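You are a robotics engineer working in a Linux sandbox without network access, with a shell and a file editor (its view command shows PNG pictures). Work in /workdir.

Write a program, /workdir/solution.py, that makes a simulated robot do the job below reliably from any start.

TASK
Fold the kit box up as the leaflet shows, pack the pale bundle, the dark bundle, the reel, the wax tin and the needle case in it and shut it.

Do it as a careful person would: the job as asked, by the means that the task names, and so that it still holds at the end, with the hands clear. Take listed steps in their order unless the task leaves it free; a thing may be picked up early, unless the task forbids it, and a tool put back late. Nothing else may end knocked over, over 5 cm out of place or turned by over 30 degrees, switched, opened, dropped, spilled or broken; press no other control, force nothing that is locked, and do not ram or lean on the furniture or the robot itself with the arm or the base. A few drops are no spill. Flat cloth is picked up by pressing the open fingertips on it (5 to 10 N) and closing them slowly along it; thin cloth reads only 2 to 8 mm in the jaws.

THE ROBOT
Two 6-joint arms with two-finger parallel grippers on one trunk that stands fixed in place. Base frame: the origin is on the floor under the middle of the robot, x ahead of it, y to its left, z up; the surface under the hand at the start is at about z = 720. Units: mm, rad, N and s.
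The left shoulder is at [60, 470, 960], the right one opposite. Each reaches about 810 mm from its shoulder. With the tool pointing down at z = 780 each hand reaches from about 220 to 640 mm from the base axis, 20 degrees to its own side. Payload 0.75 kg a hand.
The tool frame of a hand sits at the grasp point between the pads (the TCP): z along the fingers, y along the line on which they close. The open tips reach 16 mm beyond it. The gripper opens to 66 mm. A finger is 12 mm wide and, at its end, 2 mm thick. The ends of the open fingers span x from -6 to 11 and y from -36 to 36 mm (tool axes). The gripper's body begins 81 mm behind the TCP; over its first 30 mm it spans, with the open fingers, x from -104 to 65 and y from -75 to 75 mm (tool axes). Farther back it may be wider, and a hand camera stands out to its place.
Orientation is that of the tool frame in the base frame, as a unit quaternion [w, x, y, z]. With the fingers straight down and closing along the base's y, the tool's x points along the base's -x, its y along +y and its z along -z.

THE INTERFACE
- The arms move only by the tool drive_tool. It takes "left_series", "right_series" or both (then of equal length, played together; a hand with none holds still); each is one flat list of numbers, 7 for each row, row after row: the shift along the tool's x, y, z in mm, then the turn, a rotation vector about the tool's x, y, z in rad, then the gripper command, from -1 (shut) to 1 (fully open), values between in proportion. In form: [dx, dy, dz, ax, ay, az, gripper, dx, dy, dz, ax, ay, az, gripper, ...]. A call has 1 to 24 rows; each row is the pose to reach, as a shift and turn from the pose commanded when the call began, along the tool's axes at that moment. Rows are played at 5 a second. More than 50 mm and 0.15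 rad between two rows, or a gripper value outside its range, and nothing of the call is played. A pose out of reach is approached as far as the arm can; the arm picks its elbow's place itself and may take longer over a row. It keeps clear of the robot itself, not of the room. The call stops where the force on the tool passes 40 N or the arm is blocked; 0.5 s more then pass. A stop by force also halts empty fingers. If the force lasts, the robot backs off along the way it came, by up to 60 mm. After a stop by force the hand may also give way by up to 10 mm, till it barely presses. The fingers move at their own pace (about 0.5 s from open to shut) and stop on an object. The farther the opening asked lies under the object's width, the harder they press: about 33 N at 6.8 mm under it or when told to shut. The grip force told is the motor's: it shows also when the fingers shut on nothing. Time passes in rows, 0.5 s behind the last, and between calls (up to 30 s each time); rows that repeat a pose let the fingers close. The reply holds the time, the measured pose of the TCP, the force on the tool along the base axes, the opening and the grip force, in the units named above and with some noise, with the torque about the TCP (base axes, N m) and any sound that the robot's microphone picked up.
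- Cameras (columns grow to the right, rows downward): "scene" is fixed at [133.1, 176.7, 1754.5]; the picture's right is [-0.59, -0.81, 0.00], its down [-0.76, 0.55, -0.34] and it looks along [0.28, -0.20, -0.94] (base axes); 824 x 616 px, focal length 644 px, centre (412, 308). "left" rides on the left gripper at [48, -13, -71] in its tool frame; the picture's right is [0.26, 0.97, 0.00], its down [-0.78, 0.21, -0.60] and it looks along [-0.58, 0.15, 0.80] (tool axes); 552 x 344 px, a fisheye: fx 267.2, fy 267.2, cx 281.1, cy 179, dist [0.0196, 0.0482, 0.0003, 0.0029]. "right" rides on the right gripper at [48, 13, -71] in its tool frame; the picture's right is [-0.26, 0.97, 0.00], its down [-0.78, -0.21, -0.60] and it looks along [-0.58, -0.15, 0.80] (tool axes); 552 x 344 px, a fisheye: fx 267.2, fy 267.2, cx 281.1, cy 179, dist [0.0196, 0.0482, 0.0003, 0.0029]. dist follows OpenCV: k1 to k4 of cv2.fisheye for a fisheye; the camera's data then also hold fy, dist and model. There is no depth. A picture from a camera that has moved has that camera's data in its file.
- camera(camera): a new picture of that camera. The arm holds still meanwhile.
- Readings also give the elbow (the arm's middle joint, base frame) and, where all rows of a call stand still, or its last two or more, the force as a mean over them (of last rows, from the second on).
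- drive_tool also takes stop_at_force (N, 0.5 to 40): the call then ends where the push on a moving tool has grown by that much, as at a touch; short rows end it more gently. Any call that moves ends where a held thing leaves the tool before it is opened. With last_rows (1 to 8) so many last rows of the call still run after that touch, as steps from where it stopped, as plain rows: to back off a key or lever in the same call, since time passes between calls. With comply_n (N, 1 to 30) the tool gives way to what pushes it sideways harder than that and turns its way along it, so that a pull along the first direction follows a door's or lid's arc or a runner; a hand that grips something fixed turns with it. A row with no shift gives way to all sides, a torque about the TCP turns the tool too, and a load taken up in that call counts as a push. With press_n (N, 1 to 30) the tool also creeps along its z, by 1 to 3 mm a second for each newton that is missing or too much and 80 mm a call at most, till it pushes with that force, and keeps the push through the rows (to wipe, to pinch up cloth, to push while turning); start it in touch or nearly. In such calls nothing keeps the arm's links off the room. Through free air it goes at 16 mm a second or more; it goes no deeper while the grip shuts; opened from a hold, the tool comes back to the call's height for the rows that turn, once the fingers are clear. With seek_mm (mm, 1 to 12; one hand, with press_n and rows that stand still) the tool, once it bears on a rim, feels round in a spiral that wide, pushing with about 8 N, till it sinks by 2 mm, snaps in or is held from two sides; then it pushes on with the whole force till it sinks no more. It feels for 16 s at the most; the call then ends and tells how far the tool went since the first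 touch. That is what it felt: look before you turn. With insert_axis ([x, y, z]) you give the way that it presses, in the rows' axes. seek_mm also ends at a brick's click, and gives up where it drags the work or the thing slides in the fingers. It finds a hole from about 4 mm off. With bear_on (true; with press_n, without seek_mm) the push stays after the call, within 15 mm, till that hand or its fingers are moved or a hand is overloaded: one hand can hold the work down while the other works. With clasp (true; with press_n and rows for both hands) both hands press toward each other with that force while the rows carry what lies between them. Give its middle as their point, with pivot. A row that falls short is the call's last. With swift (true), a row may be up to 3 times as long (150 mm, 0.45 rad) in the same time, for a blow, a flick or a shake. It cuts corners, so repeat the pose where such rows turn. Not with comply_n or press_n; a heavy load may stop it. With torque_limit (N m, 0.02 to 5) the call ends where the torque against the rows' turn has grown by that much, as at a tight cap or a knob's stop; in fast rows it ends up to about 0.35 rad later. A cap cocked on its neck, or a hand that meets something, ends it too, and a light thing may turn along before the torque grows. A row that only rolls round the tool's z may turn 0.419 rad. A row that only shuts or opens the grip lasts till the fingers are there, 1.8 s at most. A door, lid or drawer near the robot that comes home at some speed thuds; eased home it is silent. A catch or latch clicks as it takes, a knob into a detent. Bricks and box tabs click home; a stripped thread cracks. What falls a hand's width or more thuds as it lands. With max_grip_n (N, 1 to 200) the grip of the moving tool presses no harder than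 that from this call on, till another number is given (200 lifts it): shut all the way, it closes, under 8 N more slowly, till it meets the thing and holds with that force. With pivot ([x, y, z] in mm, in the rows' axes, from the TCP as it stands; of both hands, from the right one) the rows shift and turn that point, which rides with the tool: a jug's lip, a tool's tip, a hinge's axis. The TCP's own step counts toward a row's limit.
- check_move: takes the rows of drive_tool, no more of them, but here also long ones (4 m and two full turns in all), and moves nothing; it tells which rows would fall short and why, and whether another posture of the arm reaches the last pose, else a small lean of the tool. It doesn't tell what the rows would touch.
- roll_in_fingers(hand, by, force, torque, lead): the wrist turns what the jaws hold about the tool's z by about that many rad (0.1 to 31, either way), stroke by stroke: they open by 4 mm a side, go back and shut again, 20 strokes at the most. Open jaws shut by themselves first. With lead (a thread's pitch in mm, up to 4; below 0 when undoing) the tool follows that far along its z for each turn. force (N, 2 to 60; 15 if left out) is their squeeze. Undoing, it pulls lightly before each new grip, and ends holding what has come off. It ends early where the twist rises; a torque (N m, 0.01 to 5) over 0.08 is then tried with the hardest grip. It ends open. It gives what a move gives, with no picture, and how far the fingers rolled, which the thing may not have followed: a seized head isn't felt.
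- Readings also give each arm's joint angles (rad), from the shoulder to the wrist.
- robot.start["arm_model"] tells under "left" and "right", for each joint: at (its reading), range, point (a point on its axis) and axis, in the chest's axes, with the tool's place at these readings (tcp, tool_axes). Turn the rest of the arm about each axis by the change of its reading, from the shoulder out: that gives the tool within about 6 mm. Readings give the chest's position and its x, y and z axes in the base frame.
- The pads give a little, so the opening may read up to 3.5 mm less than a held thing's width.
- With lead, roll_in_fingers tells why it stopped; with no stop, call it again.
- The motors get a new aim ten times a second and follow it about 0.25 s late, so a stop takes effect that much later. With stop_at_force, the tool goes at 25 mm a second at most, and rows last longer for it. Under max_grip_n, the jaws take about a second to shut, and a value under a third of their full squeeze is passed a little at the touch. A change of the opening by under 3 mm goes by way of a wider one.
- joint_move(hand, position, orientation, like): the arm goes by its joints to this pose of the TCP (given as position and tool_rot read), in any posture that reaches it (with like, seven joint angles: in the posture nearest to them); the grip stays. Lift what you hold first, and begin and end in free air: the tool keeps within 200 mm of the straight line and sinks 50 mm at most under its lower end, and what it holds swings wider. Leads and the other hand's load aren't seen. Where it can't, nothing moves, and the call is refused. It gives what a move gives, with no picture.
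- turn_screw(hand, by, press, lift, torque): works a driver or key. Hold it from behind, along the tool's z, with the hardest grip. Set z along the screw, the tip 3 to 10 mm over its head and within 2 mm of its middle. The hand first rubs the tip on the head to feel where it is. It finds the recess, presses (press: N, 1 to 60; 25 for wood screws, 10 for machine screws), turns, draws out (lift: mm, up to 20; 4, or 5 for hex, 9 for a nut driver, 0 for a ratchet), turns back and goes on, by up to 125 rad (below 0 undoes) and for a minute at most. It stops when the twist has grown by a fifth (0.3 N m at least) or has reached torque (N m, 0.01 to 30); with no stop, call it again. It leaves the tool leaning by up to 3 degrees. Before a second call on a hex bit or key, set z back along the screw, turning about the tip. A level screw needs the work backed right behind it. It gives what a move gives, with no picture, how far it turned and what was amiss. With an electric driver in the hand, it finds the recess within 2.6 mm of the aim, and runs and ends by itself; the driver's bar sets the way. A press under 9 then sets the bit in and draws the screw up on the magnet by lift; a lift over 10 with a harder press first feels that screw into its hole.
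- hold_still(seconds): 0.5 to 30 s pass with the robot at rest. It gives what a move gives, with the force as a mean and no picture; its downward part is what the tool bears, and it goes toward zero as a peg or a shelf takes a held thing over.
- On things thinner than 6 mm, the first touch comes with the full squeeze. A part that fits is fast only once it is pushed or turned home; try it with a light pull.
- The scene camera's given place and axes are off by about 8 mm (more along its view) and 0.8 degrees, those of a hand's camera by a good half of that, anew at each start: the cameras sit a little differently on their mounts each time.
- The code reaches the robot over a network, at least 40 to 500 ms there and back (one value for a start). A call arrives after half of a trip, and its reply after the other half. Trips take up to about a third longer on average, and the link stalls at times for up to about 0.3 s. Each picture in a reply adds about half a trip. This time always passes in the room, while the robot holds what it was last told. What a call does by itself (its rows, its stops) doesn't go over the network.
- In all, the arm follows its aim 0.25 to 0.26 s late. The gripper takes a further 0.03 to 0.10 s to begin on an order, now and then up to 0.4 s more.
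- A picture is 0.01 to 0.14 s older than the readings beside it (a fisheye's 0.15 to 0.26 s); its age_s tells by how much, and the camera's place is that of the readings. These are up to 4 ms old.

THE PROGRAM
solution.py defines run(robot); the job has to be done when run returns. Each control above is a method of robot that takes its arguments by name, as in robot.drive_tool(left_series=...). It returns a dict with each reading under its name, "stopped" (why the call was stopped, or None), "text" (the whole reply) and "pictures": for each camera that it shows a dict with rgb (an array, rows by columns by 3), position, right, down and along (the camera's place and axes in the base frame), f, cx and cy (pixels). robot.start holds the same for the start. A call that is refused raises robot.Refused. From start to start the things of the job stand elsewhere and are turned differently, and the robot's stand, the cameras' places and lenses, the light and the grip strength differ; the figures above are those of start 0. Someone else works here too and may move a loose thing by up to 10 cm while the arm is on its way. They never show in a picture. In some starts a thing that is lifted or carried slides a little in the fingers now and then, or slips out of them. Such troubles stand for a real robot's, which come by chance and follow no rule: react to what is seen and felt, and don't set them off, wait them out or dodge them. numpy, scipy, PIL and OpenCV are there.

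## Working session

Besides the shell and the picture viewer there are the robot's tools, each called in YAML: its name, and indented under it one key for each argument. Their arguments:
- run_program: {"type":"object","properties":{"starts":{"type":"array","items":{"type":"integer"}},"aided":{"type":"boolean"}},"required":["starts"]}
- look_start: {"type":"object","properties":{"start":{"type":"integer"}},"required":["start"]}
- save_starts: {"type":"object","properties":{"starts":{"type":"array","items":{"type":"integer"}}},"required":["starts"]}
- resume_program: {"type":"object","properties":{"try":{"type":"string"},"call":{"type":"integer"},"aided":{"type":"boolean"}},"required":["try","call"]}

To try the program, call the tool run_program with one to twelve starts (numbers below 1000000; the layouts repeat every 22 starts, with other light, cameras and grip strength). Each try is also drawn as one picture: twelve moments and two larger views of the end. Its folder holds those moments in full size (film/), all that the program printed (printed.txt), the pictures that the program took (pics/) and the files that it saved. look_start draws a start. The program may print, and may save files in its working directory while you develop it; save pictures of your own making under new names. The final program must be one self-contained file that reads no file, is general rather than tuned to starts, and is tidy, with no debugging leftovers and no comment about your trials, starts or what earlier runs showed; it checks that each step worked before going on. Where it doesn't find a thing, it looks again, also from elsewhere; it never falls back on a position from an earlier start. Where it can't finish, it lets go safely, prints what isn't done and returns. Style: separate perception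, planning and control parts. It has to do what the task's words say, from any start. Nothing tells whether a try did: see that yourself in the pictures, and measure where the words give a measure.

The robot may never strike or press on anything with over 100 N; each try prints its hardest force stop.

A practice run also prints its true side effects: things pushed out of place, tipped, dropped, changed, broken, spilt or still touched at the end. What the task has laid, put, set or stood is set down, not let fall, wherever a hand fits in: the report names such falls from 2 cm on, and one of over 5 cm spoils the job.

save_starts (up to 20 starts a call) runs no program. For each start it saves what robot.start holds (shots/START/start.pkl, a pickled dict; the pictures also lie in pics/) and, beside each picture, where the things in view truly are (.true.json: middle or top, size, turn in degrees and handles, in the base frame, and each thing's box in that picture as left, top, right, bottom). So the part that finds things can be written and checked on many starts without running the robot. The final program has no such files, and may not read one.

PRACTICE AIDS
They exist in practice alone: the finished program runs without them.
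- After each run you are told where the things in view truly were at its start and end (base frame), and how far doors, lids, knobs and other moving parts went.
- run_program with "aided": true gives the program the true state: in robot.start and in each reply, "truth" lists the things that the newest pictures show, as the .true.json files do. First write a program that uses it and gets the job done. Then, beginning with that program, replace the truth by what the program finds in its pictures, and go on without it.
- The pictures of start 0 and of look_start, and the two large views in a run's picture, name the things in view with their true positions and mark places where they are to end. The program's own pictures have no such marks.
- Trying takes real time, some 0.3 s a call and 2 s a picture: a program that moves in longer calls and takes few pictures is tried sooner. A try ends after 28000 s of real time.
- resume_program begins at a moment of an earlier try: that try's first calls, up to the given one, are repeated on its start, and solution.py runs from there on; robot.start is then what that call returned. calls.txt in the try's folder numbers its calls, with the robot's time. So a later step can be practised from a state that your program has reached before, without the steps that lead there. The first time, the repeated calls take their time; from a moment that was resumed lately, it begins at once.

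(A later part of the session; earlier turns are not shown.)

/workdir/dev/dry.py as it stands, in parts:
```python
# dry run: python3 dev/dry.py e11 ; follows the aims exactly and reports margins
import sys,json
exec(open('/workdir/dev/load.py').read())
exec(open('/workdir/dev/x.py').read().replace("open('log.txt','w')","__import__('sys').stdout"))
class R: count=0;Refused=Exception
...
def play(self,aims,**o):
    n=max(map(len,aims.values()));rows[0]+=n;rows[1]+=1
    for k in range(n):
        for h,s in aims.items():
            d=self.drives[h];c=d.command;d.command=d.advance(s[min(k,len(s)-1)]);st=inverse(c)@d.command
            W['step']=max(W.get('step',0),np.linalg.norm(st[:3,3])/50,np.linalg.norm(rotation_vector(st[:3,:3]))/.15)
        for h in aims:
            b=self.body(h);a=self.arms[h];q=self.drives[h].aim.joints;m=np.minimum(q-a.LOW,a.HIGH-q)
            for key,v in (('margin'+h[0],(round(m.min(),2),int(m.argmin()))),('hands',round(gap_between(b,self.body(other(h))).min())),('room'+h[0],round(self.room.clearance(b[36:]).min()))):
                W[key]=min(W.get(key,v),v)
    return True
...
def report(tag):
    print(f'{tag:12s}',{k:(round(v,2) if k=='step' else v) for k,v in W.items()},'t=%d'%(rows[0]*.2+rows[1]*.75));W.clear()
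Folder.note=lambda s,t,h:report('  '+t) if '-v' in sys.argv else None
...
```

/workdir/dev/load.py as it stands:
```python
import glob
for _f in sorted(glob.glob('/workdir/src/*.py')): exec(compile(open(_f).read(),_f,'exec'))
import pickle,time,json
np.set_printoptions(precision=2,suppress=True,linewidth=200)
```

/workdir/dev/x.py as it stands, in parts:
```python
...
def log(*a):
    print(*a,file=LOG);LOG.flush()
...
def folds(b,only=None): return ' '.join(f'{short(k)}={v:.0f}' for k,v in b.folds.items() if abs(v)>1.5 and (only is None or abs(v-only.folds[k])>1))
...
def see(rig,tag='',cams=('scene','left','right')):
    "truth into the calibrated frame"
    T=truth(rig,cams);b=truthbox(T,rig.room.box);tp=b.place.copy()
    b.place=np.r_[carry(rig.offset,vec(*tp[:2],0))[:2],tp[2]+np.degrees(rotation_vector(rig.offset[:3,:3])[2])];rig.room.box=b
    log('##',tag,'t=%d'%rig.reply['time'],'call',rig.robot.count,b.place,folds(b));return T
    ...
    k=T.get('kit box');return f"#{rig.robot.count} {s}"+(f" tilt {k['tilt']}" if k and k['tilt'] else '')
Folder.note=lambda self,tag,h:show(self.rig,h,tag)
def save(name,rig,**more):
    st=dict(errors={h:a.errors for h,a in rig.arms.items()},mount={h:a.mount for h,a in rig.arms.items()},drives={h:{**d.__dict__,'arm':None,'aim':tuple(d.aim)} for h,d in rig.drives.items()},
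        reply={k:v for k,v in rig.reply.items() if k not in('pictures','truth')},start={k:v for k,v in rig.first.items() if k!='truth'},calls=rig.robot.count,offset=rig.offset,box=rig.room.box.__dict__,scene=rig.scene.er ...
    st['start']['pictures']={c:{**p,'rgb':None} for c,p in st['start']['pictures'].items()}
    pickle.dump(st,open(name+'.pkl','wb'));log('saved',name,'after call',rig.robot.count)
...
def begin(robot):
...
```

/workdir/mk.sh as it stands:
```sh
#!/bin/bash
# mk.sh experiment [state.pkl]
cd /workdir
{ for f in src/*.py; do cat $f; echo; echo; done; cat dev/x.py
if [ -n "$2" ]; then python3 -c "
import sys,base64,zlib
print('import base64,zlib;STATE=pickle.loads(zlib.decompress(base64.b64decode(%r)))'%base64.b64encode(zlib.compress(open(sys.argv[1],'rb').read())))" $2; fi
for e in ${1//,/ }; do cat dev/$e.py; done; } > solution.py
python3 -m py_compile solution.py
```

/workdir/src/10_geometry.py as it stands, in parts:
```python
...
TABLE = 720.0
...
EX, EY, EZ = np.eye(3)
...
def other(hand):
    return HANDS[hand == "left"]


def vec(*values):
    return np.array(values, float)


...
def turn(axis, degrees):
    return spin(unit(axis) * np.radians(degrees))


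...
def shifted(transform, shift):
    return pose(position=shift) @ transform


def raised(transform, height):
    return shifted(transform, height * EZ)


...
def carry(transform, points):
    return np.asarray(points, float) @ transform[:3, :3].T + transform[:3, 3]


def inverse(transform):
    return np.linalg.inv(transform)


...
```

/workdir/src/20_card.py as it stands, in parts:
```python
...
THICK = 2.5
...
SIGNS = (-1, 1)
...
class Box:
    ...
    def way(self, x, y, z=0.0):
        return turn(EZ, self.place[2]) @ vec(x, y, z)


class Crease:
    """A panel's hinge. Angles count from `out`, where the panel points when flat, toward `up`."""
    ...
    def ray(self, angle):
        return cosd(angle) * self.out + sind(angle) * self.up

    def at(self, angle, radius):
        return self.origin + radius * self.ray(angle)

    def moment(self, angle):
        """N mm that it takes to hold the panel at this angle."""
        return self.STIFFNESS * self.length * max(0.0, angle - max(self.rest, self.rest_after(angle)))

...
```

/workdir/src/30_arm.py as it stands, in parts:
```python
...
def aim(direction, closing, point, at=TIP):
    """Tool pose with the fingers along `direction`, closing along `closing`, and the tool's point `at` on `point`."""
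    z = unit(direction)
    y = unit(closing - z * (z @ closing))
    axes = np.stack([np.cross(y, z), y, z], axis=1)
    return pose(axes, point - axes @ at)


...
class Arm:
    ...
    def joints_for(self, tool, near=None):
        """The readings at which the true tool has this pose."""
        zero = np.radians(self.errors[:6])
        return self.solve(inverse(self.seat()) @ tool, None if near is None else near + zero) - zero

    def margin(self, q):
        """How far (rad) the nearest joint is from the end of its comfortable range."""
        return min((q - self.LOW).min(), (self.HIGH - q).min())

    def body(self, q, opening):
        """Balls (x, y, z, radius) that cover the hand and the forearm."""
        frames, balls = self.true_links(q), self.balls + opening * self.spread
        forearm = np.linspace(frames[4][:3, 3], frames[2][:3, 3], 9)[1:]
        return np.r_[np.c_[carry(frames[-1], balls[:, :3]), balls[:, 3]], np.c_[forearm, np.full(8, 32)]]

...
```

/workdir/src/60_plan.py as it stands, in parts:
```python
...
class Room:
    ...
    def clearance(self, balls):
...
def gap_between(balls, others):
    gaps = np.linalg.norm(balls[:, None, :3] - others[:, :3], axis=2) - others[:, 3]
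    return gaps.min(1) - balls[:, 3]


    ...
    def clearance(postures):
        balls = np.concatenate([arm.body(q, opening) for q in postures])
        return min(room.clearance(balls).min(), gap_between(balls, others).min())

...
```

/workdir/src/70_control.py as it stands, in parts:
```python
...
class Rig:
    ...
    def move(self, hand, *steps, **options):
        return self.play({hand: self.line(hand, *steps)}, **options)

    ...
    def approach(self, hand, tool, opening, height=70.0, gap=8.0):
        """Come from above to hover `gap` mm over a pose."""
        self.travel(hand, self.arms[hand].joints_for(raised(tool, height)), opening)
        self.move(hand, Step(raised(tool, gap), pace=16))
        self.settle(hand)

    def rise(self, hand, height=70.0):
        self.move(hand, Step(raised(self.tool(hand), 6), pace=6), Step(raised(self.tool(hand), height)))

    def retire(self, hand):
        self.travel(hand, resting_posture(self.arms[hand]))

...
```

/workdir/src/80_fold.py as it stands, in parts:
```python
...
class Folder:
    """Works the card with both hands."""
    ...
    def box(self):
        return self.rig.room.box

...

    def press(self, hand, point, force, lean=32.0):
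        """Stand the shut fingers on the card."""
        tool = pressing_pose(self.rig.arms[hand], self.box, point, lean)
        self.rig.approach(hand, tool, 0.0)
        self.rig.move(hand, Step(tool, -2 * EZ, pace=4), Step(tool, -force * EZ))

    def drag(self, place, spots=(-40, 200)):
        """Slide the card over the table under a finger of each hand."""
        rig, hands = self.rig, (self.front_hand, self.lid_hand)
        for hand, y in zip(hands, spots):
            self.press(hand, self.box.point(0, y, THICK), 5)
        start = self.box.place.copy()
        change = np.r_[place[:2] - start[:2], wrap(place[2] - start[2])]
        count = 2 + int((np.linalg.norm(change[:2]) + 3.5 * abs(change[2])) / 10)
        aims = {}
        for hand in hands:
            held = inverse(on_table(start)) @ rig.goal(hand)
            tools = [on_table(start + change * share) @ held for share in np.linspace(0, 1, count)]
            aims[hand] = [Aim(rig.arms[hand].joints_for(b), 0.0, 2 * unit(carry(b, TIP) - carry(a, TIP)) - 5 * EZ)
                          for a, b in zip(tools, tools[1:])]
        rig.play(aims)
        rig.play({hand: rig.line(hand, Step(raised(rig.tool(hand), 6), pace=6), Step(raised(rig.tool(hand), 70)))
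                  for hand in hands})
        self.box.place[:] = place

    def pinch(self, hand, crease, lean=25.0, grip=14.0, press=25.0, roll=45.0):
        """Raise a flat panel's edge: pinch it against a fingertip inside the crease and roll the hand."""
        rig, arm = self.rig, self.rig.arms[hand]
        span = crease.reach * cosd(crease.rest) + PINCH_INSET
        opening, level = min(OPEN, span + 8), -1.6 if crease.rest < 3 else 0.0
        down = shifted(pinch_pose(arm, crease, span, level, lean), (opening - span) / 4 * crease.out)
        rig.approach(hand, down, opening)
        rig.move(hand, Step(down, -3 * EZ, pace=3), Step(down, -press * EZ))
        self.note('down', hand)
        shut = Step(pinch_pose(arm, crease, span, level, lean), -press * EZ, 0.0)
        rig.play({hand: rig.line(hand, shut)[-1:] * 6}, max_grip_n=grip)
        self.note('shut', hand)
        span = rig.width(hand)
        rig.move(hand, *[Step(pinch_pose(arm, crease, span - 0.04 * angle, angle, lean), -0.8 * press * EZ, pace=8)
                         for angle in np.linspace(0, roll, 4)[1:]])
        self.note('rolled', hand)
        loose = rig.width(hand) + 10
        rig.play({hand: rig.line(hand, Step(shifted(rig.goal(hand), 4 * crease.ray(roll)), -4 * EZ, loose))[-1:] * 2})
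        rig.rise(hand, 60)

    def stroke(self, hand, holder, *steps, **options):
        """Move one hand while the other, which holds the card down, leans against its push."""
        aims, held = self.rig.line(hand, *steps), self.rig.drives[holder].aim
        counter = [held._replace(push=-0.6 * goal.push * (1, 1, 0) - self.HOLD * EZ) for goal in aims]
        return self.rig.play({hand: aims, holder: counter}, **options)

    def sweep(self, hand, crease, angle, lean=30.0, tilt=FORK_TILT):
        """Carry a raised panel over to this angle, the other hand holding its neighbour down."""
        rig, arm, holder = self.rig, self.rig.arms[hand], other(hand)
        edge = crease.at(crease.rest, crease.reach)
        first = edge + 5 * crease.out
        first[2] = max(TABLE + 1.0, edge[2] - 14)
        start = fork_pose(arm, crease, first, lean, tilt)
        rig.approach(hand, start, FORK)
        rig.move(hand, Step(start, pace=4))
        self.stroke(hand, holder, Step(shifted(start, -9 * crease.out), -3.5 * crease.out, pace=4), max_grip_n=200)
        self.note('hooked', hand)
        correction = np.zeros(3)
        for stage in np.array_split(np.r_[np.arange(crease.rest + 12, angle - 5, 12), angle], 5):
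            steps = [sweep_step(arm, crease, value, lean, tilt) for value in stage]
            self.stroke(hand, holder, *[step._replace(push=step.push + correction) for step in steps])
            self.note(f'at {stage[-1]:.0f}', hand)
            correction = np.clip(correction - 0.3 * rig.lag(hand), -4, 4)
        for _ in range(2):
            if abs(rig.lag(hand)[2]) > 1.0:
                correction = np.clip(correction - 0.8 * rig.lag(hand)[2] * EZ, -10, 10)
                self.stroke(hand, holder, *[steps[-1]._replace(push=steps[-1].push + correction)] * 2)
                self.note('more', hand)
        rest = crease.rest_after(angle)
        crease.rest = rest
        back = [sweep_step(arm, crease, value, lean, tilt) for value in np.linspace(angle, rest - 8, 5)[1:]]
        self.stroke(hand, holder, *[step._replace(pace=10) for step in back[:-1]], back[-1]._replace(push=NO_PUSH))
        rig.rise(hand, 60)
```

```bash
cd /workdir; cat > src/65_strokes.py <<'E'
# ======================================================================================
# Planning: the hands' poses and strokes on the card
# ======================================================================================

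TIP_HALF, PAD_SLOPE = 4.75, 5.0
FINGER_BALLS = 36
Style = namedtuple("Style", "lean flip")
STYLES = [Style(lean, flip) for lean in range(-40, 41, 5) for flip in SIGNS]


def finger_pose(style, direction, closing, point, offset=0.0):
    """Tool pose with the fingers along `direction`, but leaning about `closing` and turned round as the style says.

    The fingertips' foremost corners lie on a line through `point`, which is `offset` from their middle along `closing`.
    """
    fingers = turn(closing, style.lean) @ direction
    corner = TIP_HALF * np.sign(style.lean) * np.cross(fingers, closing)
    return aim(fingers, style.flip * closing, point - offset * closing - corner)


def stroke_body(arm, steps):
    return np.concatenate([arm.body(arm.joints_for(step.tool), step.opening or 0.0) for step in steps])


def comfort(arm, steps, room, others=None):
    """How well a stroke suits an arm: about the least room (mm) that its joints and its body have left."""
    steps = [steps[0]._replace(tool=raised(steps[0].tool, 60))] + steps[:-1:1 + len(steps) // 4] + steps[-1:]
    postures = np.array([arm.joints_for(step.tool) for step in steps])
    joints = 150 * min(arm.margin(q) for q in postures) - 100 * (abs(np.diff(postures, axis=0)).max() > 2)
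    if joints < -20:
        return joints - 100
    bodies = np.array([arm.body(q, step.opening or 0.0) for q, step in zip(postures, steps)])
    rooms = [joints, room.clearance(bodies[:, FINGER_BALLS:].reshape(-1, 4)).min() + 10]
    if others is not None:
        rooms.append(gap_between(bodies.reshape(-1, 4), others).min())
    return -10 * np.log(np.exp(-np.array(rooms + [60]) / 10).sum()) - abs(postures[:, 5]).max()


def easiest(arm, room, plan, styles=STYLES, others=None):
    """The style in which the stroke `plan(style)` suits the arm best."""
    return max(styles, key=lambda style: comfort(arm, plan(style), room, others))


def pressing_pose(arm, room, point, others=None):
    """Pose in which the shut fingers stand on a point, clear of the other hand's stroke."""
    def plan(style):
        heading, lean, twist = style
        axes = turn(EZ, heading) @ turn(EY, -lean) @ turn(EZ, twist)
        tool = aim(-axes[:, 2], axes[:, 1], point)
        return [Step(raised(tool, TIP_HALF * abs(tool[2, 0]) + 2 * abs(tool[2, 1])))]

    ahead = np.degrees(np.arctan2(*(point - arm.shoulder)[1::-1]))
    styles = itertools.product(ahead + arm.side * vec(-45, -20, 0, 25), (10, 22, 34, 44), range(-135, 136, 45))
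    return plan(easiest(arm, room, plan, list(styles), others))[0].tool


PINCH_INSET, FORK = 8.0, 30.0


def pinch_pose(style, crease, span, roll):
    """The inner fingertip stands just inside the crease; the outer one is `span` from it, rolled up by `roll`."""
    inner = crease.origin - PINCH_INSET * crease.out + THICK / 2 * crease.up
    return finger_pose(style, -crease.ray(roll + 90), crease.ray(roll), inner, -span / 2)


def fork_pose(style, crease, point, tilt):
    """The half open hand, tilted outward, with the tip of its outer pad on `point`."""
    return finger_pose(style, -crease.ray(90 - tilt), crease.ray(-tilt), point, FORK / 2)


def sweep_step(style, crease, angle, tilt):
    """The outer pad holds the panel at this angle: first by its edge, later by its face."""
    pad, overlap = 90 - tilt - PAD_SLOPE, np.interp(angle, (0, 25, 60, 120, 150), (2, 9, 14, 14, 12))
    face = crease.ray(angle + 90)
    point = crease.at(angle, crease.reach) - overlap * crease.ray(max(angle, pad)) - THICK / 2 * face
    lever = crease.reach - (overlap if angle > pad else 0)
    push = crease.moment(angle) / lever * face - 3.5 * crease.ray(angle)
    return Step(fork_pose(style, crease, point, tilt), push, FORK, 6)
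E
python3 - <<'E'
p='src/80_fold.py';s=open(p).read()
a=s.index('    def press(');b=s.index('    def drag(')
s=s[:a]+'''    def press(self, hand, point, force, others=None):
        """Stand the shut fingers on the card."""
        tool = pressing_pose(self.rig.arms[hand], self.rig.room, point, others)
        self.rig.approach(hand, tool, 0.0)
        self.rig.move(hand, Step(tool, -2 * EZ, pace=4), Step(tool, -force * EZ))

'''+s[b:]
s=s.replace('''            self.press(hand, self.box.point(0, y, THICK), 5)''','''            self.press(hand, self.box.point(0, y, THICK), 5, rig.body(other(hand)))''')
s=s.replace("crease, lean=25.0, grip","crease, grip").replace("pinch_pose(arm, crease, span, level, lean)","pinch_pose(style, crease, span, level)").replace("pinch_pose(arm, crease, span - 0.04 * angle, angle, lean)","pinch_pose(style, crease, span - 0.04 * angle, angle)")
s=s.replace('''        down = shifted(pinch''','''        style = easiest(arm, rig.room, lambda style: [Step(pinch_pose(style, crease, span, angle), opening=span)
                                                      for angle in (0, roll / 2, roll)])
        self.tell(style)
        down = shifted(pinch''')
a=s.index('    def sweep(');b=s.index("        rig.move(hand, Step(start, pace=4))")
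s=s[:a]+'''    def team_up(self, hand, plan, spot, styles=STYLES):
        """Bring one hand over the start of its stroke and stand the other on the spot; gives the stroke's style."""
        rig, holder = self.rig, other(hand)
        guess = pressing_pose(rig.arms[holder], rig.room, spot)
        style = easiest(rig.arms[hand], rig.room, plan, styles, stroke_body(rig.arms[holder], [Step(guess)]))
        self.tell(style)
        steps = plan(style)
        rig.approach(hand, steps[0].tool, steps[0].opening)
        lifted = [step._replace(tool=raised(step.tool, 60)) for step in steps[-1:]]
        self.press(holder, spot, self.HOLD, stroke_body(rig.arms[hand], steps + lifted))
        return style

    def sweep(self, hand, crease, angle, spot, tilt=10.0):
        """Carry a raised panel over to this angle, the other hand holding its neighbour down."""
        rig, holder = self.rig, other(hand)
        edge = crease.at(crease.rest, crease.reach)
        first = edge + 5 * crease.out
        first[2] = max(TABLE + 1.0, edge[2] - 14)
        style = self.team_up(hand, lambda style: [Step(fork_pose(style, crease, first, tilt), opening=FORK)] + [
            sweep_step(style, crease, value, tilt) for value in (70, 110, angle)], spot)
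        start = fork_pose(style, crease, first, tilt)
'''+s[b:]
s=s.replace("sweep_step(arm, crease, value, lean, tilt)","sweep_step(style, crease, value, tilt)")
s=s.rstrip()+'''
        rig.rise(holder, 60)
        rig.retire(holder)
'''
open(p,'w').write(s)
s=open('dev/x.py').read().replace("Folder.note=","Folder.tell=lambda self,*a:log('  ',*a)\nFolder.note=");open('dev/x.py','w').write(s)
s=open('dev/dry.py').read().replace("(round(m.min(),2),int","(round(float(m.min()),2),int").replace("round(v,2) if","round(float(v),2) if");open('dev/dry.py','w').write(s)
E
cat > dev/e11.py <<'E'
def guess(rig,name,v):
    if rig.key=='dry': rig.room.box.folds[name]=v
def crease(f,name,dx=0,dy=0):
    c=Crease(f.box,name);c.origin=c.origin+f.box.way(dx,dy);return c
def fold_side(f,name,hand,k,hold):
    rig=f.rig
    for n in range(3):
        if f.box.folds[name]>5: break
        f.pinch(hand,crease(f,name,0,-30),**k);guess(rig,name,15);see(rig,'pinched',(hand,'scene'))
    f.sweep(hand,crease(f,name,0,-30),153,f.box.point(*hold,THICK),tilt=10 if name[1]<0 else 4);guess(rig,name,84);see(rig,'swept',(hand,'scene'))
def run(robot):
    rig=begin(robot);f=Folder(rig)
    k=[dict(grip=10,press=20),dict(grip=14,press=25),dict(grip=18,press=30),dict(grip=14,press=30)][{423:0,479:1,447:2,465:3}.get(round(carry(inverse(rig.offset),f.box.point(0,0))[0]),1) if rig.key!='dry' else 0];log(k)
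    f.drag(vec(378,0,0));rig.retire('left');see(rig,'dragged');save('s0',rig)
    fold_side(f,('side',-1),'right',k,(45,15))
    fold_side(f,('side',1),'right',k,(-45,15))
    rig.retire('right');see(rig,'sides');save('s1',rig)
E
time python3 dev/dry.py e11
```

```text
{'grip': 10, 'press': 20}
dragged      {'step': 0.66, 'marginr': (0.33, 1), 'hands': 143, 'roomr': 63, 'marginl': (0.18, 5), 'rooml': 63} t=23
   Style(lean=-20, flip=1)
pinched      {'step': 0.66, 'marginr': (0.14, 1), 'hands': 273, 'roomr': 9} t=41
   Style(lean=-40, flip=-1)
swept        {'step': 0.69, 'marginr': (0.02, 4), 'hands': 28, 'roomr': -14, 'marginl': (0.29, 1), 'rooml': 42} t=83
   Style(lean=20, flip=-1)
pinched      {'step': 0.99, 'marginr': (0.05, 4), 'hands': 283, 'roomr': 9} t=101
   Style(lean=35, flip=-1)
swept        {'step': 0.72, 'marginr': (0.08, 1), 'hands': 55, 'roomr': 16, 'marginl': (0.36, 1), 'rooml': 20} t=134
sides        {'step': 0.67, 'marginr': (0.44, 1), 'hands': 341, 'roomr': 101} t=139
real	0m9.414s
user	0m7.362s
sys	0m0.141s
```

```bash
cd /workdir; sed -i 's/,tilt=10 if name\[1\]<0 else 4//; s/vec(378,0,0)/vec(382,0,0)/' dev/e11.py; sed -i 's/tilt=10.0/tilt=3.0/' src/80_fold.py; python3 dev/dry.py e11; mkdir -p cal; ./mk.sh e11
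```

```text
{'grip': 10, 'press': 20}
dragged      {'step': 0.66, 'marginr': (0.33, 1), 'hands': 143, 'roomr': 63, 'marginl': (0.19, 5), 'rooml': 63} t=23
   Style(lean=-20, flip=1)
pinched      {'step': 0.66, 'marginr': (0.14, 1), 'hands': 273, 'roomr': 9} t=41
   Style(lean=-40, flip=1)
swept        {'step': 0.73, 'marginr': (0.11, 4), 'hands': 63, 'roomr': 1, 'marginl': (0.24, 1), 'rooml': 29} t=73
   Style(lean=20, flip=-1)
pinched      {'step': 0.99, 'marginr': (0.05, 4), 'hands': 273, 'roomr': 9} t=86
   Style(lean=35, flip=-1)
swept        {'step': 0.72, 'marginr': (0.08, 1), 'hands': 53, 'roomr': 15, 'marginl': (0.36, 1), 'rooml': 20} t=119
sides        {'step': 0.67, 'marginr': (0.44, 1), 'hands': 342, 'roomr': 101} t=124
```

run_program:
  starts: [15,13,7,18]
  aided: true

```text
start 15: the program ran to its end; ended at 340 s after 234 calls; force stops 0; side effects: none; picture: runs/019_start15/film.png
truly, at the start (base frame, mm): kit box middle [423.0, -22.0, 721.0], turned -12.0 degrees; pale bundle middle [467.0, 399.0, 732.0], turned -169.0 degrees; kit box inside top [423.0, -20.0, 723.0], turned -12.0 degrees; dark bundle middle [532.0, 443.0, 732.0], turned -21.0 degrees; reel middle [463.0, -301.0, 732.0], turned -7.0 degrees; wax tin middle [310.0, -220.0, 730.0], turned 170.0 degrees; needle case middle [333.0, -311.0, 729.0], turned -82.0 degrees; kit box wall top middle [393.0, -160.0, 721.0], turned to -0.0 degrees (shut 90.0, open 0.0); kit box inner wall middle [388.0, -188.0, 721.0], turned to -0.0 degrees (shut 90.0, open 0.0); kit box front wall middle [399.0, -132.0, 721.0], turned to -0.0 degrees (shut 90.0, open 0.0); kit box left front ear middle [295.0, -110.0, 721.0], turned to -0.0 degrees (shut 90.0, open 0.0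); kit box right front ear middle [504.0, -154.0, 721.0], turned to -0.0 degrees (shut 90.0, open 0.0); kit box left lid wing middle [374.0, 216.0, 721.0], turned to 0.0 degrees (shut 90.0, open 0.0); kit box left back ear middle [341.0, 110.0, 721.0], turned to 0.0 degrees (shut 90.0, open 0.0); kit box lid middle [468.0, 192.0, 721.0], turned to 0.0 degrees (shut 90.0, open 0.0); kit box back wall middle [446.0, 88.0, 721.0], turned to -0.0 degrees (shut 90.0, open 0.0)
truly, at the end (base frame, mm): kit box middle [383.0, -13.0, 721.0], turned -6.0 degrees; pale bundle middle [467.0, 399.0, 732.0], turned -169.0 degrees; kit box inside top [384.0, -11.0, 723.0], turned -6.0 degrees; dark bundle middle [532.0, 443.0, 732.0], turned -21.0 degrees; reel middle [463.0, -301.0, 732.0], turned -7.0 degrees; wax tin middle [309.0, -225.0, 730.0], turned 169.0 degrees; needle case middle [333.0, -311.0, 729.0], turned -82.0 degrees; kit box lid flap middle [420.0, 307.0, 721.0], turned to 0.0 degrees (shut 90.0, open 0.0); kit box left lid wing middle [312.0, 219.0, 722.0], turned to 0.0 degrees (shut 90.0, open 0.0); pale slat middle [463.0, -556.0, 748.0], turned -90.0 degrees; kit box lid middle [408.0, 205.0, 722.0], turned to -0.1 degrees (shut 90.0, open 0.0); kit box inner wall middle [364.0, -182.0, 722.0], turned to -0.0 degrees (shut 90.0, open 0.0); kit box wall top middle [368.0, -153.0, 722.0], turned to -0.0 degrees (shut 90.0, open 0.0); pale slat middle [463.0, -608.0, 748.0], turned -89.0 degrees; kit box right lid wing middle [505.0, 197.0, 722.0], turned to 0.0 degrees (shut 90.0, open 0.0); kit box front wall middle [371.0, -125.0, 722.0], turned to 0.1 degrees (shut 90.0, open 0.0)
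truly, parts that move: kit box wall top turns from 90 (shut) to 0 (open) degrees: -0 at the start, -0 to -0 on the way, -0 at the end; kit box inner wall turns from 90 (shut) to 0 (open) degrees: -0 at the start, -0 to -0 on the way, -0 at the end; kit box front wall turns from 90 (shut) to 0 (open) degrees: -0 at the start, -0 to 0.2 on the way, 0.1 at the end; kit box left front ear turns from 90 (shut) to 0 (open) degrees: -0 at the start, -0 to -0 on the way, 0 at the end; kit box right front ear turns from 90 (shut) to 0 (open) degrees: -0 at the start, -0 to -0 on the way, 0 at the end; kit box left lid wing turns from 90 (shut) to 0 (open) degrees: 0 at the start, 0 to 0 on the way, 0 at the end; kit box left back ear turns from 90 (shut) to 0 (open) degrees: 0 at the start, 0 to 0 on the way, 0 at the end; kit box lid turns from 90 (shut) to 0 (open) degrees: 0 at the start, -0.1 to 0 on the way, -0.1 at the end

start 13: the program ran to its end; ended at 316 s after 196 calls; force stops 1, the hardest at 40 N; side effects: none; picture: runs/019_start13/film.png
truly, at the start (base frame, mm): kit box middle [479.0, -29.0, 721.0], turned 11.0 degrees; pale bundle middle [573.0, 300.0, 732.0], turned -73.0 degrees; kit box inside top [479.0, -27.0, 723.0], turned 11.0 degrees; dark bundle middle [463.0, 393.0, 732.0], turned -102.0 degrees; reel middle [625.0, -388.0, 732.0], turned 42.0 degrees; wax tin middle [649.0, -262.0, 730.0], turned -130.0 degrees; needle case middle [340.0, -301.0, 729.0], turned -179.0 degrees; kit box inner wall middle [512.0, -195.0, 721.0], turned to -0.0 degrees (shut 90.0, open 0.0); kit box wall top middle [506.0, -168.0, 721.0], turned to -0.0 degrees (shut 90.0, open 0.0); kit box left front ear middle [396.0, -160.0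, 721.0], turned to -0.0 degrees (shut 90.0, open 0.0); kit box front wall middle [501.0, -139.0, 721.0], turned to -0.0 degrees (shut 90.0, open 0.0); kit box left back ear middle [353.0, 60.0, 721.0], turned to 0.0 degrees (shut 90.0, open 0.0); kit box left lid wing middle [342.0, 171.0, 721.0], turned to 0.0 degrees (shut 90.0, open 0.0); kit box right front ear middle [606.0, -119.0, 721.0], turned to -0.0 degrees (shut 90.0, open 0.0); kit box back wall middle [458.0, 81.0, 721.0], turned to -0.0 degrees (shut 90.0, open 0.0); kit box lid middle [437.0, 186.0, 721.0], turned to 0.0 degrees (shut 90.0, open 0.0)
truly, at the end (base frame, mm): kit box middle [393.0, -11.0, 721.0], turned 3.0 degrees; pale bundle middle [573.0, 300.0, 732.0], turned -73.0 degrees; kit box inside top [393.0, -9.0, 723.0], turned 3.0 degrees; dark bundle middle [463.0, 393.0, 732.0], turned -102.0 degrees; reel middle [625.0, -388.0, 732.0], turned 42.0 degrees; wax tin middle [649.0, -262.0, 730.0], turned -130.0 degrees; needle case middle [340.0, -301.0, 729.0], turned -179.0 degrees; kit box lid flap middle [374.0, 310.0, 722.0], turned to 0.0 degrees (shut 90.0, open 0.0); kit box left lid wing middle [283.0, 206.0, 722.0], turned to 0.0 degrees (shut 90.0, open 0.0); kit box lid middle [380.0, 208.0, 721.0], turned to -0.0 degrees (shut 90.0, open 0.0); kit box right lid wing middle [476.0, 217.0, 722.0], turned to 0.1 degrees (shut 90.0, open 0.0); kit box inner wall middle [404.0, -180.0, 722.0], turned to -0.0 degrees (shut 90.0, open 0.0); pale slat middle [463.0, -606.0, 748.0], turned -90.0 degrees; kit box left front ear middle [301.0, -124.0, 746.0], turned to -33.3 degrees (shut 90.0, open 0.0); gift tray middle [450.0, 585.0, 734.0], turned -90.0 degrees; kit box wall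 top middle [402.0, -152.0, 722.0], turned to 0.1 degrees (shut 90.0, open 0.0)
truly, parts that move: kit box inner wall turns from 90 (shut) to 0 (open) degrees: -0 at the start, -0 to -0 on the way, -0 at the end; kit box wall top turns from 90 (shut) to 0 (open) degrees: -0 at the start, -0 to 0.1 on the way, 0.1 at the end; kit box left front ear turns from 90 (shut) to 0 (open) degrees: -0 at the start, -68.9 to -0 on the way, -33.3 at the end; kit box front wall turns from 90 (shut) to 0 (open) degrees: -0 at the start, -0 to -0 on the way, 0 at the end; kit box left back ear turns from 90 (shut) to 0 (open) degrees: 0 at the start, -68.9 to 0 on the way, -33.4 at the end; kit box left lid wing turns from 90 (shut) to 0 (open) degrees: 0 at the start, 0 to 0 on the way, 0 at the end; kit box right front ear turns from 90 (shut) to 0 (open) degrees: -0 at the start, -0 to -0 on the way, 0 at the end; kit box back wall turns from 90 (shut) to 0 (open) degrees: -0 at the start, -0 to 0.1 on the way, 0 at the end

start 7: the program crashed; ended at 244 s after 145 calls; force stops 1, the hardest at 40 N; side effects: kit box right side is still touched; picture: runs/019_start7/film.png
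truly, at the start (base frame, mm): kit box middle [447.0, -69.0, 722.0], turned 5.0 degrees; pale bundle middle [726.0, 309.0, 732.0], turned 5.0 degrees; kit box inside top [447.0, -67.0, 723.0], turned 5.0 degrees; dark bundle middle [612.0, 300.0, 732.0], turned 97.0 degrees; reel middle [710.0, -340.0, 732.0], turned 141.0 degrees; wax tin middle [363.0, -347.0, 730.0], turned -54.0 degrees; needle case middle [579.0, -380.0, 729.0], turned -164.0 degrees; kit box left front ear middle [350.0, -190.0, 722.0], turned to -0.0 degrees (shut 90.0, open 0.0); kit box left lid wing middle [331.0, 145.0, 722.0], turned to -0.0 degrees (shut 90.0, open 0.0); kit box wall top middle [459.0, -209.0, 722.0], turned to -0.0 degrees (shut 90.0, open 0.0); kit box front wall middle [456.0, -180.0, 722.0], turned to -0.0 degrees (shut 90.0, open 0.0); kit box left back ear middle [331.0, 34.0, 722.0], turned to -0.0 degrees (shut 90.0, open 0.0); kit box inner wall middle [461.0, -238.0, 722.0], turned to -0.0 degrees (shut 90.0, open 0.0); kit box lid middle [428.0, 150.0, 722.0], turned to 0.0 degrees (shut 90.0, open 0.0); kit box left side middle [340.0, -78.0, 722.0], turned to -0.0 degrees (shut 90.0, open 0.0); kit box back wall middle [437.0, 43.0, 722.0], turned to -0.0 degrees (shut 90.0, open 0.0)
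truly, at the end (base frame, mm): kit box middle [390.0, -23.0, 722.0], turned 1.0 degrees; pale bundle middle [726.0, 309.0, 732.0], turned 5.0 degrees; kit box inside top [390.0, -21.0, 723.0], turned 1.0 degrees; dark bundle middle [612.0, 300.0, 732.0], turned 97.0 degrees; reel middle [710.0, -340.0, 732.0], turned 141.0 degrees; needle case middle [579.0, -380.0, 729.0], turned -164.0 degrees; kit box right side middle [497.0, -22.0, 721.0], turned to -0.0 degrees (shut 90.0, open 0.0); kit box right front ear middle [498.0, -134.0, 722.0], turned to 0.1 degrees (shut 90.0, open 0.0); kit box front wall middle [391.0, -135.0, 722.0], turned to 0.2 degrees (shut 90.0, open 0.0); kit box wall top middle [392.0, -164.0, 722.0], turned to -0.0 degrees (shut 90.0, open 0.0); kit box right back ear middle [496.0, 90.0, 722.0], turned to 0.1 degrees (shut 90.0, open 0.0); kit box inner wall middle [392.0, -193.0, 722.0], turned to -0.0 degrees (shut 90.0, open 0.0); kit box back wall middle [389.0, 89.0, 722.0], turned to 0.0 degrees (shut 90.0, open 0.0); kit box left side middle [284.0, -24.0, 729.0], turned to 17.2 degrees (shut 90.0, open 0.0); kit box left front ear middle [286.0, -137.0, 729.0], turned to 0.0 degrees (shut 90.0, open 0.0); kit box lid flap middle [387.0, 299.0, 722.0], turned to 0.0 degrees (shut 90.0, open 0.0)
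truly, parts that move: kit box left front ear turns from 90 (shut) to 0 (open) degrees: -0 at the start, -0 to -0 on the way, 0 at the end; kit box left lid wing turns from 90 (shut) to 0 (open) degrees: -0 at the start, -0 to -0 on the way, 0 at the end; kit box wall top turns from 90 (shut) to 0 (open) degrees: -0 at the start, -0 to -0 on the way, -0 at the end; kit box front wall turns from 90 (shut) to 0 (open) degrees: -0 at the start, -0 to 0.3 on the way, 0.2 at the end; kit box left back ear turns from 90 (shut) to 0 (open) degrees: -0 at the start, -0 to 0.1 on the way, 0.1 at the end; kit box inner wall turns from 90 (shut) to 0 (open) degrees: -0 at the start, -0 to -0 on the way, -0 at the end; kit box lid turns from 90 (shut) to 0 (open) degrees: 0 at the start, 0 to 0 on the way, -0 at the end; kit box left side turns from 90 (shut) to 0 (open) degrees: -0 at the start, -0 to 17.2 on the way, 17.2 at the end
Traceback (most recent call last):
  File "solution.py", line 1195, in run
    fold_side(f,('side',1),'right',k,(-45,15))
    ~~~~~~~~~^^^^^^^^^^^^^^^^^^^^^^^^^^^^^^^^^
  File "solution.py", line 1188, in fold_side
    f.pinch(hand,crease(f,name,0,-30),**k);guess(rig,name,15);see(rig,'pinched',(hand,'scene'))
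    ~~~~~~~^^^^^^^^^^^^^^^^^^^^^^^^^^^^^^^
  File "solution.py", line 1042, in pinch
    rig.play({hand: rig.line(hand, Step(shifted(rig.goal(hand), 4 * crease.ray(roll)), -4 * EZ, loose))[-1:] * 2})
    ~~~~~~~~^^^^^^^^^^^^^^^^^^^^^^^^^^^^^^^^^^^^^^^^^^^^^^^^^^^^^^^^^^^^^^^^^^^^^^^^^^^^^^^^^^^^^^^^^^^^^^^^^^^^^^
  File "solution.py", line 886, in play
    self.reply = self.robot.drive_tool(**rows, **options)
                 ~~~~~~~~~~~~~~~~~~~~~^^^^^^^^^^^^^^^^^^^
  File "solution.py", line 1151, in g
    s.count+=1;s.last=r=f(**k)
                        ~^^^^^
Refused: row 1 steps farther than a row can; nothing moved

start 18: the program crashed; ended at 265 s after 164 calls; force stops 0; side effects: kit box right side is still touched; picture: runs/019_start18/film.png
truly, at the start (base frame, mm): kit box middle [465.0, -100.0, 721.0], turned -3.0 degrees; pale bundle middle [586.0, 299.0, 732.0], turned -19.0 degrees; kit box inside top [465.0, -98.0, 723.0], turned -3.0 degrees; dark bundle middle [437.0, 289.0, 732.0], turned -81.0 degrees; reel middle [645.0, -357.0, 732.0], turned -29.0 degrees; wax tin middle [450.0, -421.0, 730.0], turned -131.0 degrees; needle case middle [368.0, -326.0, 729.0], turned -17.0 degrees; kit box wall top middle [458.0, -241.0, 721.0], turned to -0.0 degrees (shut 90.0, open 0.0); kit box front wall middle [460.0, -212.0, 721.0], turned to -0.0 degrees (shut 90.0, open 0.0); kit box inner wall middle [457.0, -269.0, 721.0], turned to -0.0 degrees (shut 90.0, open 0.0); kit box left front ear middle [353.0, -207.0, 721.0], turned to -0.0 degrees (shut 90.0, open 0.0); kit box left side middle [358.0, -94.0, 721.0], turned to -0.0 degrees (shut 90.0, open 0.0); kit box right front ear middle [567.0, -217.0, 721.0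], turned to -0.0 degrees (shut 90.0, open 0.0); kit box left back ear middle [364.0, 17.0, 721.0], turned to 0.0 degrees (shut 90.0, open 0.0); kit box left lid wing middle [380.0, 127.0, 721.0], turned to 0.0 degrees (shut 90.0, open 0.0); kit box lid middle [476.0, 119.0, 721.0], turned to 0.0 degrees (shut 90.0, open 0.0)
truly, at the end (base frame, mm): kit box middle [367.0, -28.0, 722.0], turned -5.0 degrees; pale bundle middle [586.0, 299.0, 732.0], turned -19.0 degrees; kit box inside top [367.0, -26.0, 723.0], turned -5.0 degrees; dark bundle middle [427.0, 344.0, 732.0], turned -92.0 degrees; reel middle [645.0, -357.0, 732.0], turned -29.0 degrees; wax tin middle [450.0, -421.0, 730.0], turned -131.0 degrees; needle case middle [368.0, -326.0, 729.0], turned -17.0 degrees; kit box right side middle [474.0, -37.0, 721.0], turned to 0.0 degrees (shut 90.0, open 0.0); kit box right front ear middle [464.0, -149.0, 721.0], turned to 0.0 degrees (shut 90.0, open 0.0); kit box front wall middle [358.0, -140.0, 722.0], turned to 0.1 degrees (shut 90.0, open 0.0); kit box right back ear middle [483.0, 75.0, 722.0], turned to 0.1 degrees (shut 90.0, open 0.0); kit box wall top middle [355.0, -169.0, 722.0], turned to -0.0 degrees (shut 90.0, open 0.0); kit box back wall middle [376.0, 84.0, 722.0], turned to 0.0 degrees (shut 90.0, open 0.0); kit box inner wall middle [353.0, -197.0, 722.0], turned to -0.0 degrees (shut 90.0, open 0.0); kit box left side middle [260.0, -19.0, 724.0], turned to 6.1 degrees (shut 90.0, open 0.0); kit box left front ear middle [251.0, -131.0, 724.0], turned to -0.0 degrees (shut 90.0, open 0.0)
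truly, parts that move: kit box wall top turns from 90 (shut) to 0 (open) degrees: -0 at the start, -0 to -0 on the way, -0 at the end; kit box front wall turns from 90 (shut) to 0 (open) degrees: -0 at the start, -0 to 0.1 on the way, 0.1 at the end; kit box inner wall turns from 90 (shut) to 0 (open) degrees: -0 at the start, -0 to -0 on the way, -0 at the end; kit box left front ear turns from 90 (shut) to 0 (open) degrees: -0 at the start, -0 to -0 on the way, -0 at the end; kit box left side turns from 90 (shut) to 0 (open) degrees: -0 at the start, -0 to 7.3 on the way, 6.1 at the end; kit box right front ear turns from 90 (shut) to 0 (open) degrees: -0 at the start, -0 to -0 on the way, 0 at the end; kit box left back ear turns from 90 (shut) to 0 (open) degrees: 0 at the start, 0 to 0 on the way, 0 at the end; kit box left lid wing turns from 90 (shut) to 0 (open) degrees: 0 at the start, 0 to 0.1 on the way, 0.1 at the end
Traceback (most recent call last):
  File "solution.py", line 1195, in run
    fold_side(f,('side',1),'right',k,(-45,15))
    ~~~~~~~~~^^^^^^^^^^^^^^^^^^^^^^^^^^^^^^^^^
  File "solution.py", line 1188, in fold_side
    f.pinch(hand,crease(f,name,0,-30),**k);guess(rig,name,15);see(rig,'pinched',(hand,'scene'))
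    ~~~~~~~^^^^^^^^^^^^^^^^^^^^^^^^^^^^^^^
  File "solution.py", line 1042, in pinch
    rig.play({hand: rig.line(hand, Step(shifted(rig.goal(hand), 4 * crease.ray(roll)), -4 * EZ, loose))[-1:] * 2})
    ~~~~~~~~^^^^^^^^^^^^^^^^^^^^^^^^^^^^^^^^^^^^^^^^^^^^^^^^^^^^^^^^^^^^^^^^^^^^^^^^^^^^^^^^^^^^^^^^^^^^^^^^^^^^^^
  File "solution.py", line 886, in play
    self.reply = self.robot.drive_tool(**rows, **options)
                 ~~~~~~~~~~~~~~~~~~~~~^^^^^^^^^^^^^^^^^^^
  File "solution.py", line 1151, in g
    s.count+=1;s.last=r=f(**k)
                        ~^^^^^
Refused: row 1 steps farther than a row can; nothing moved
```

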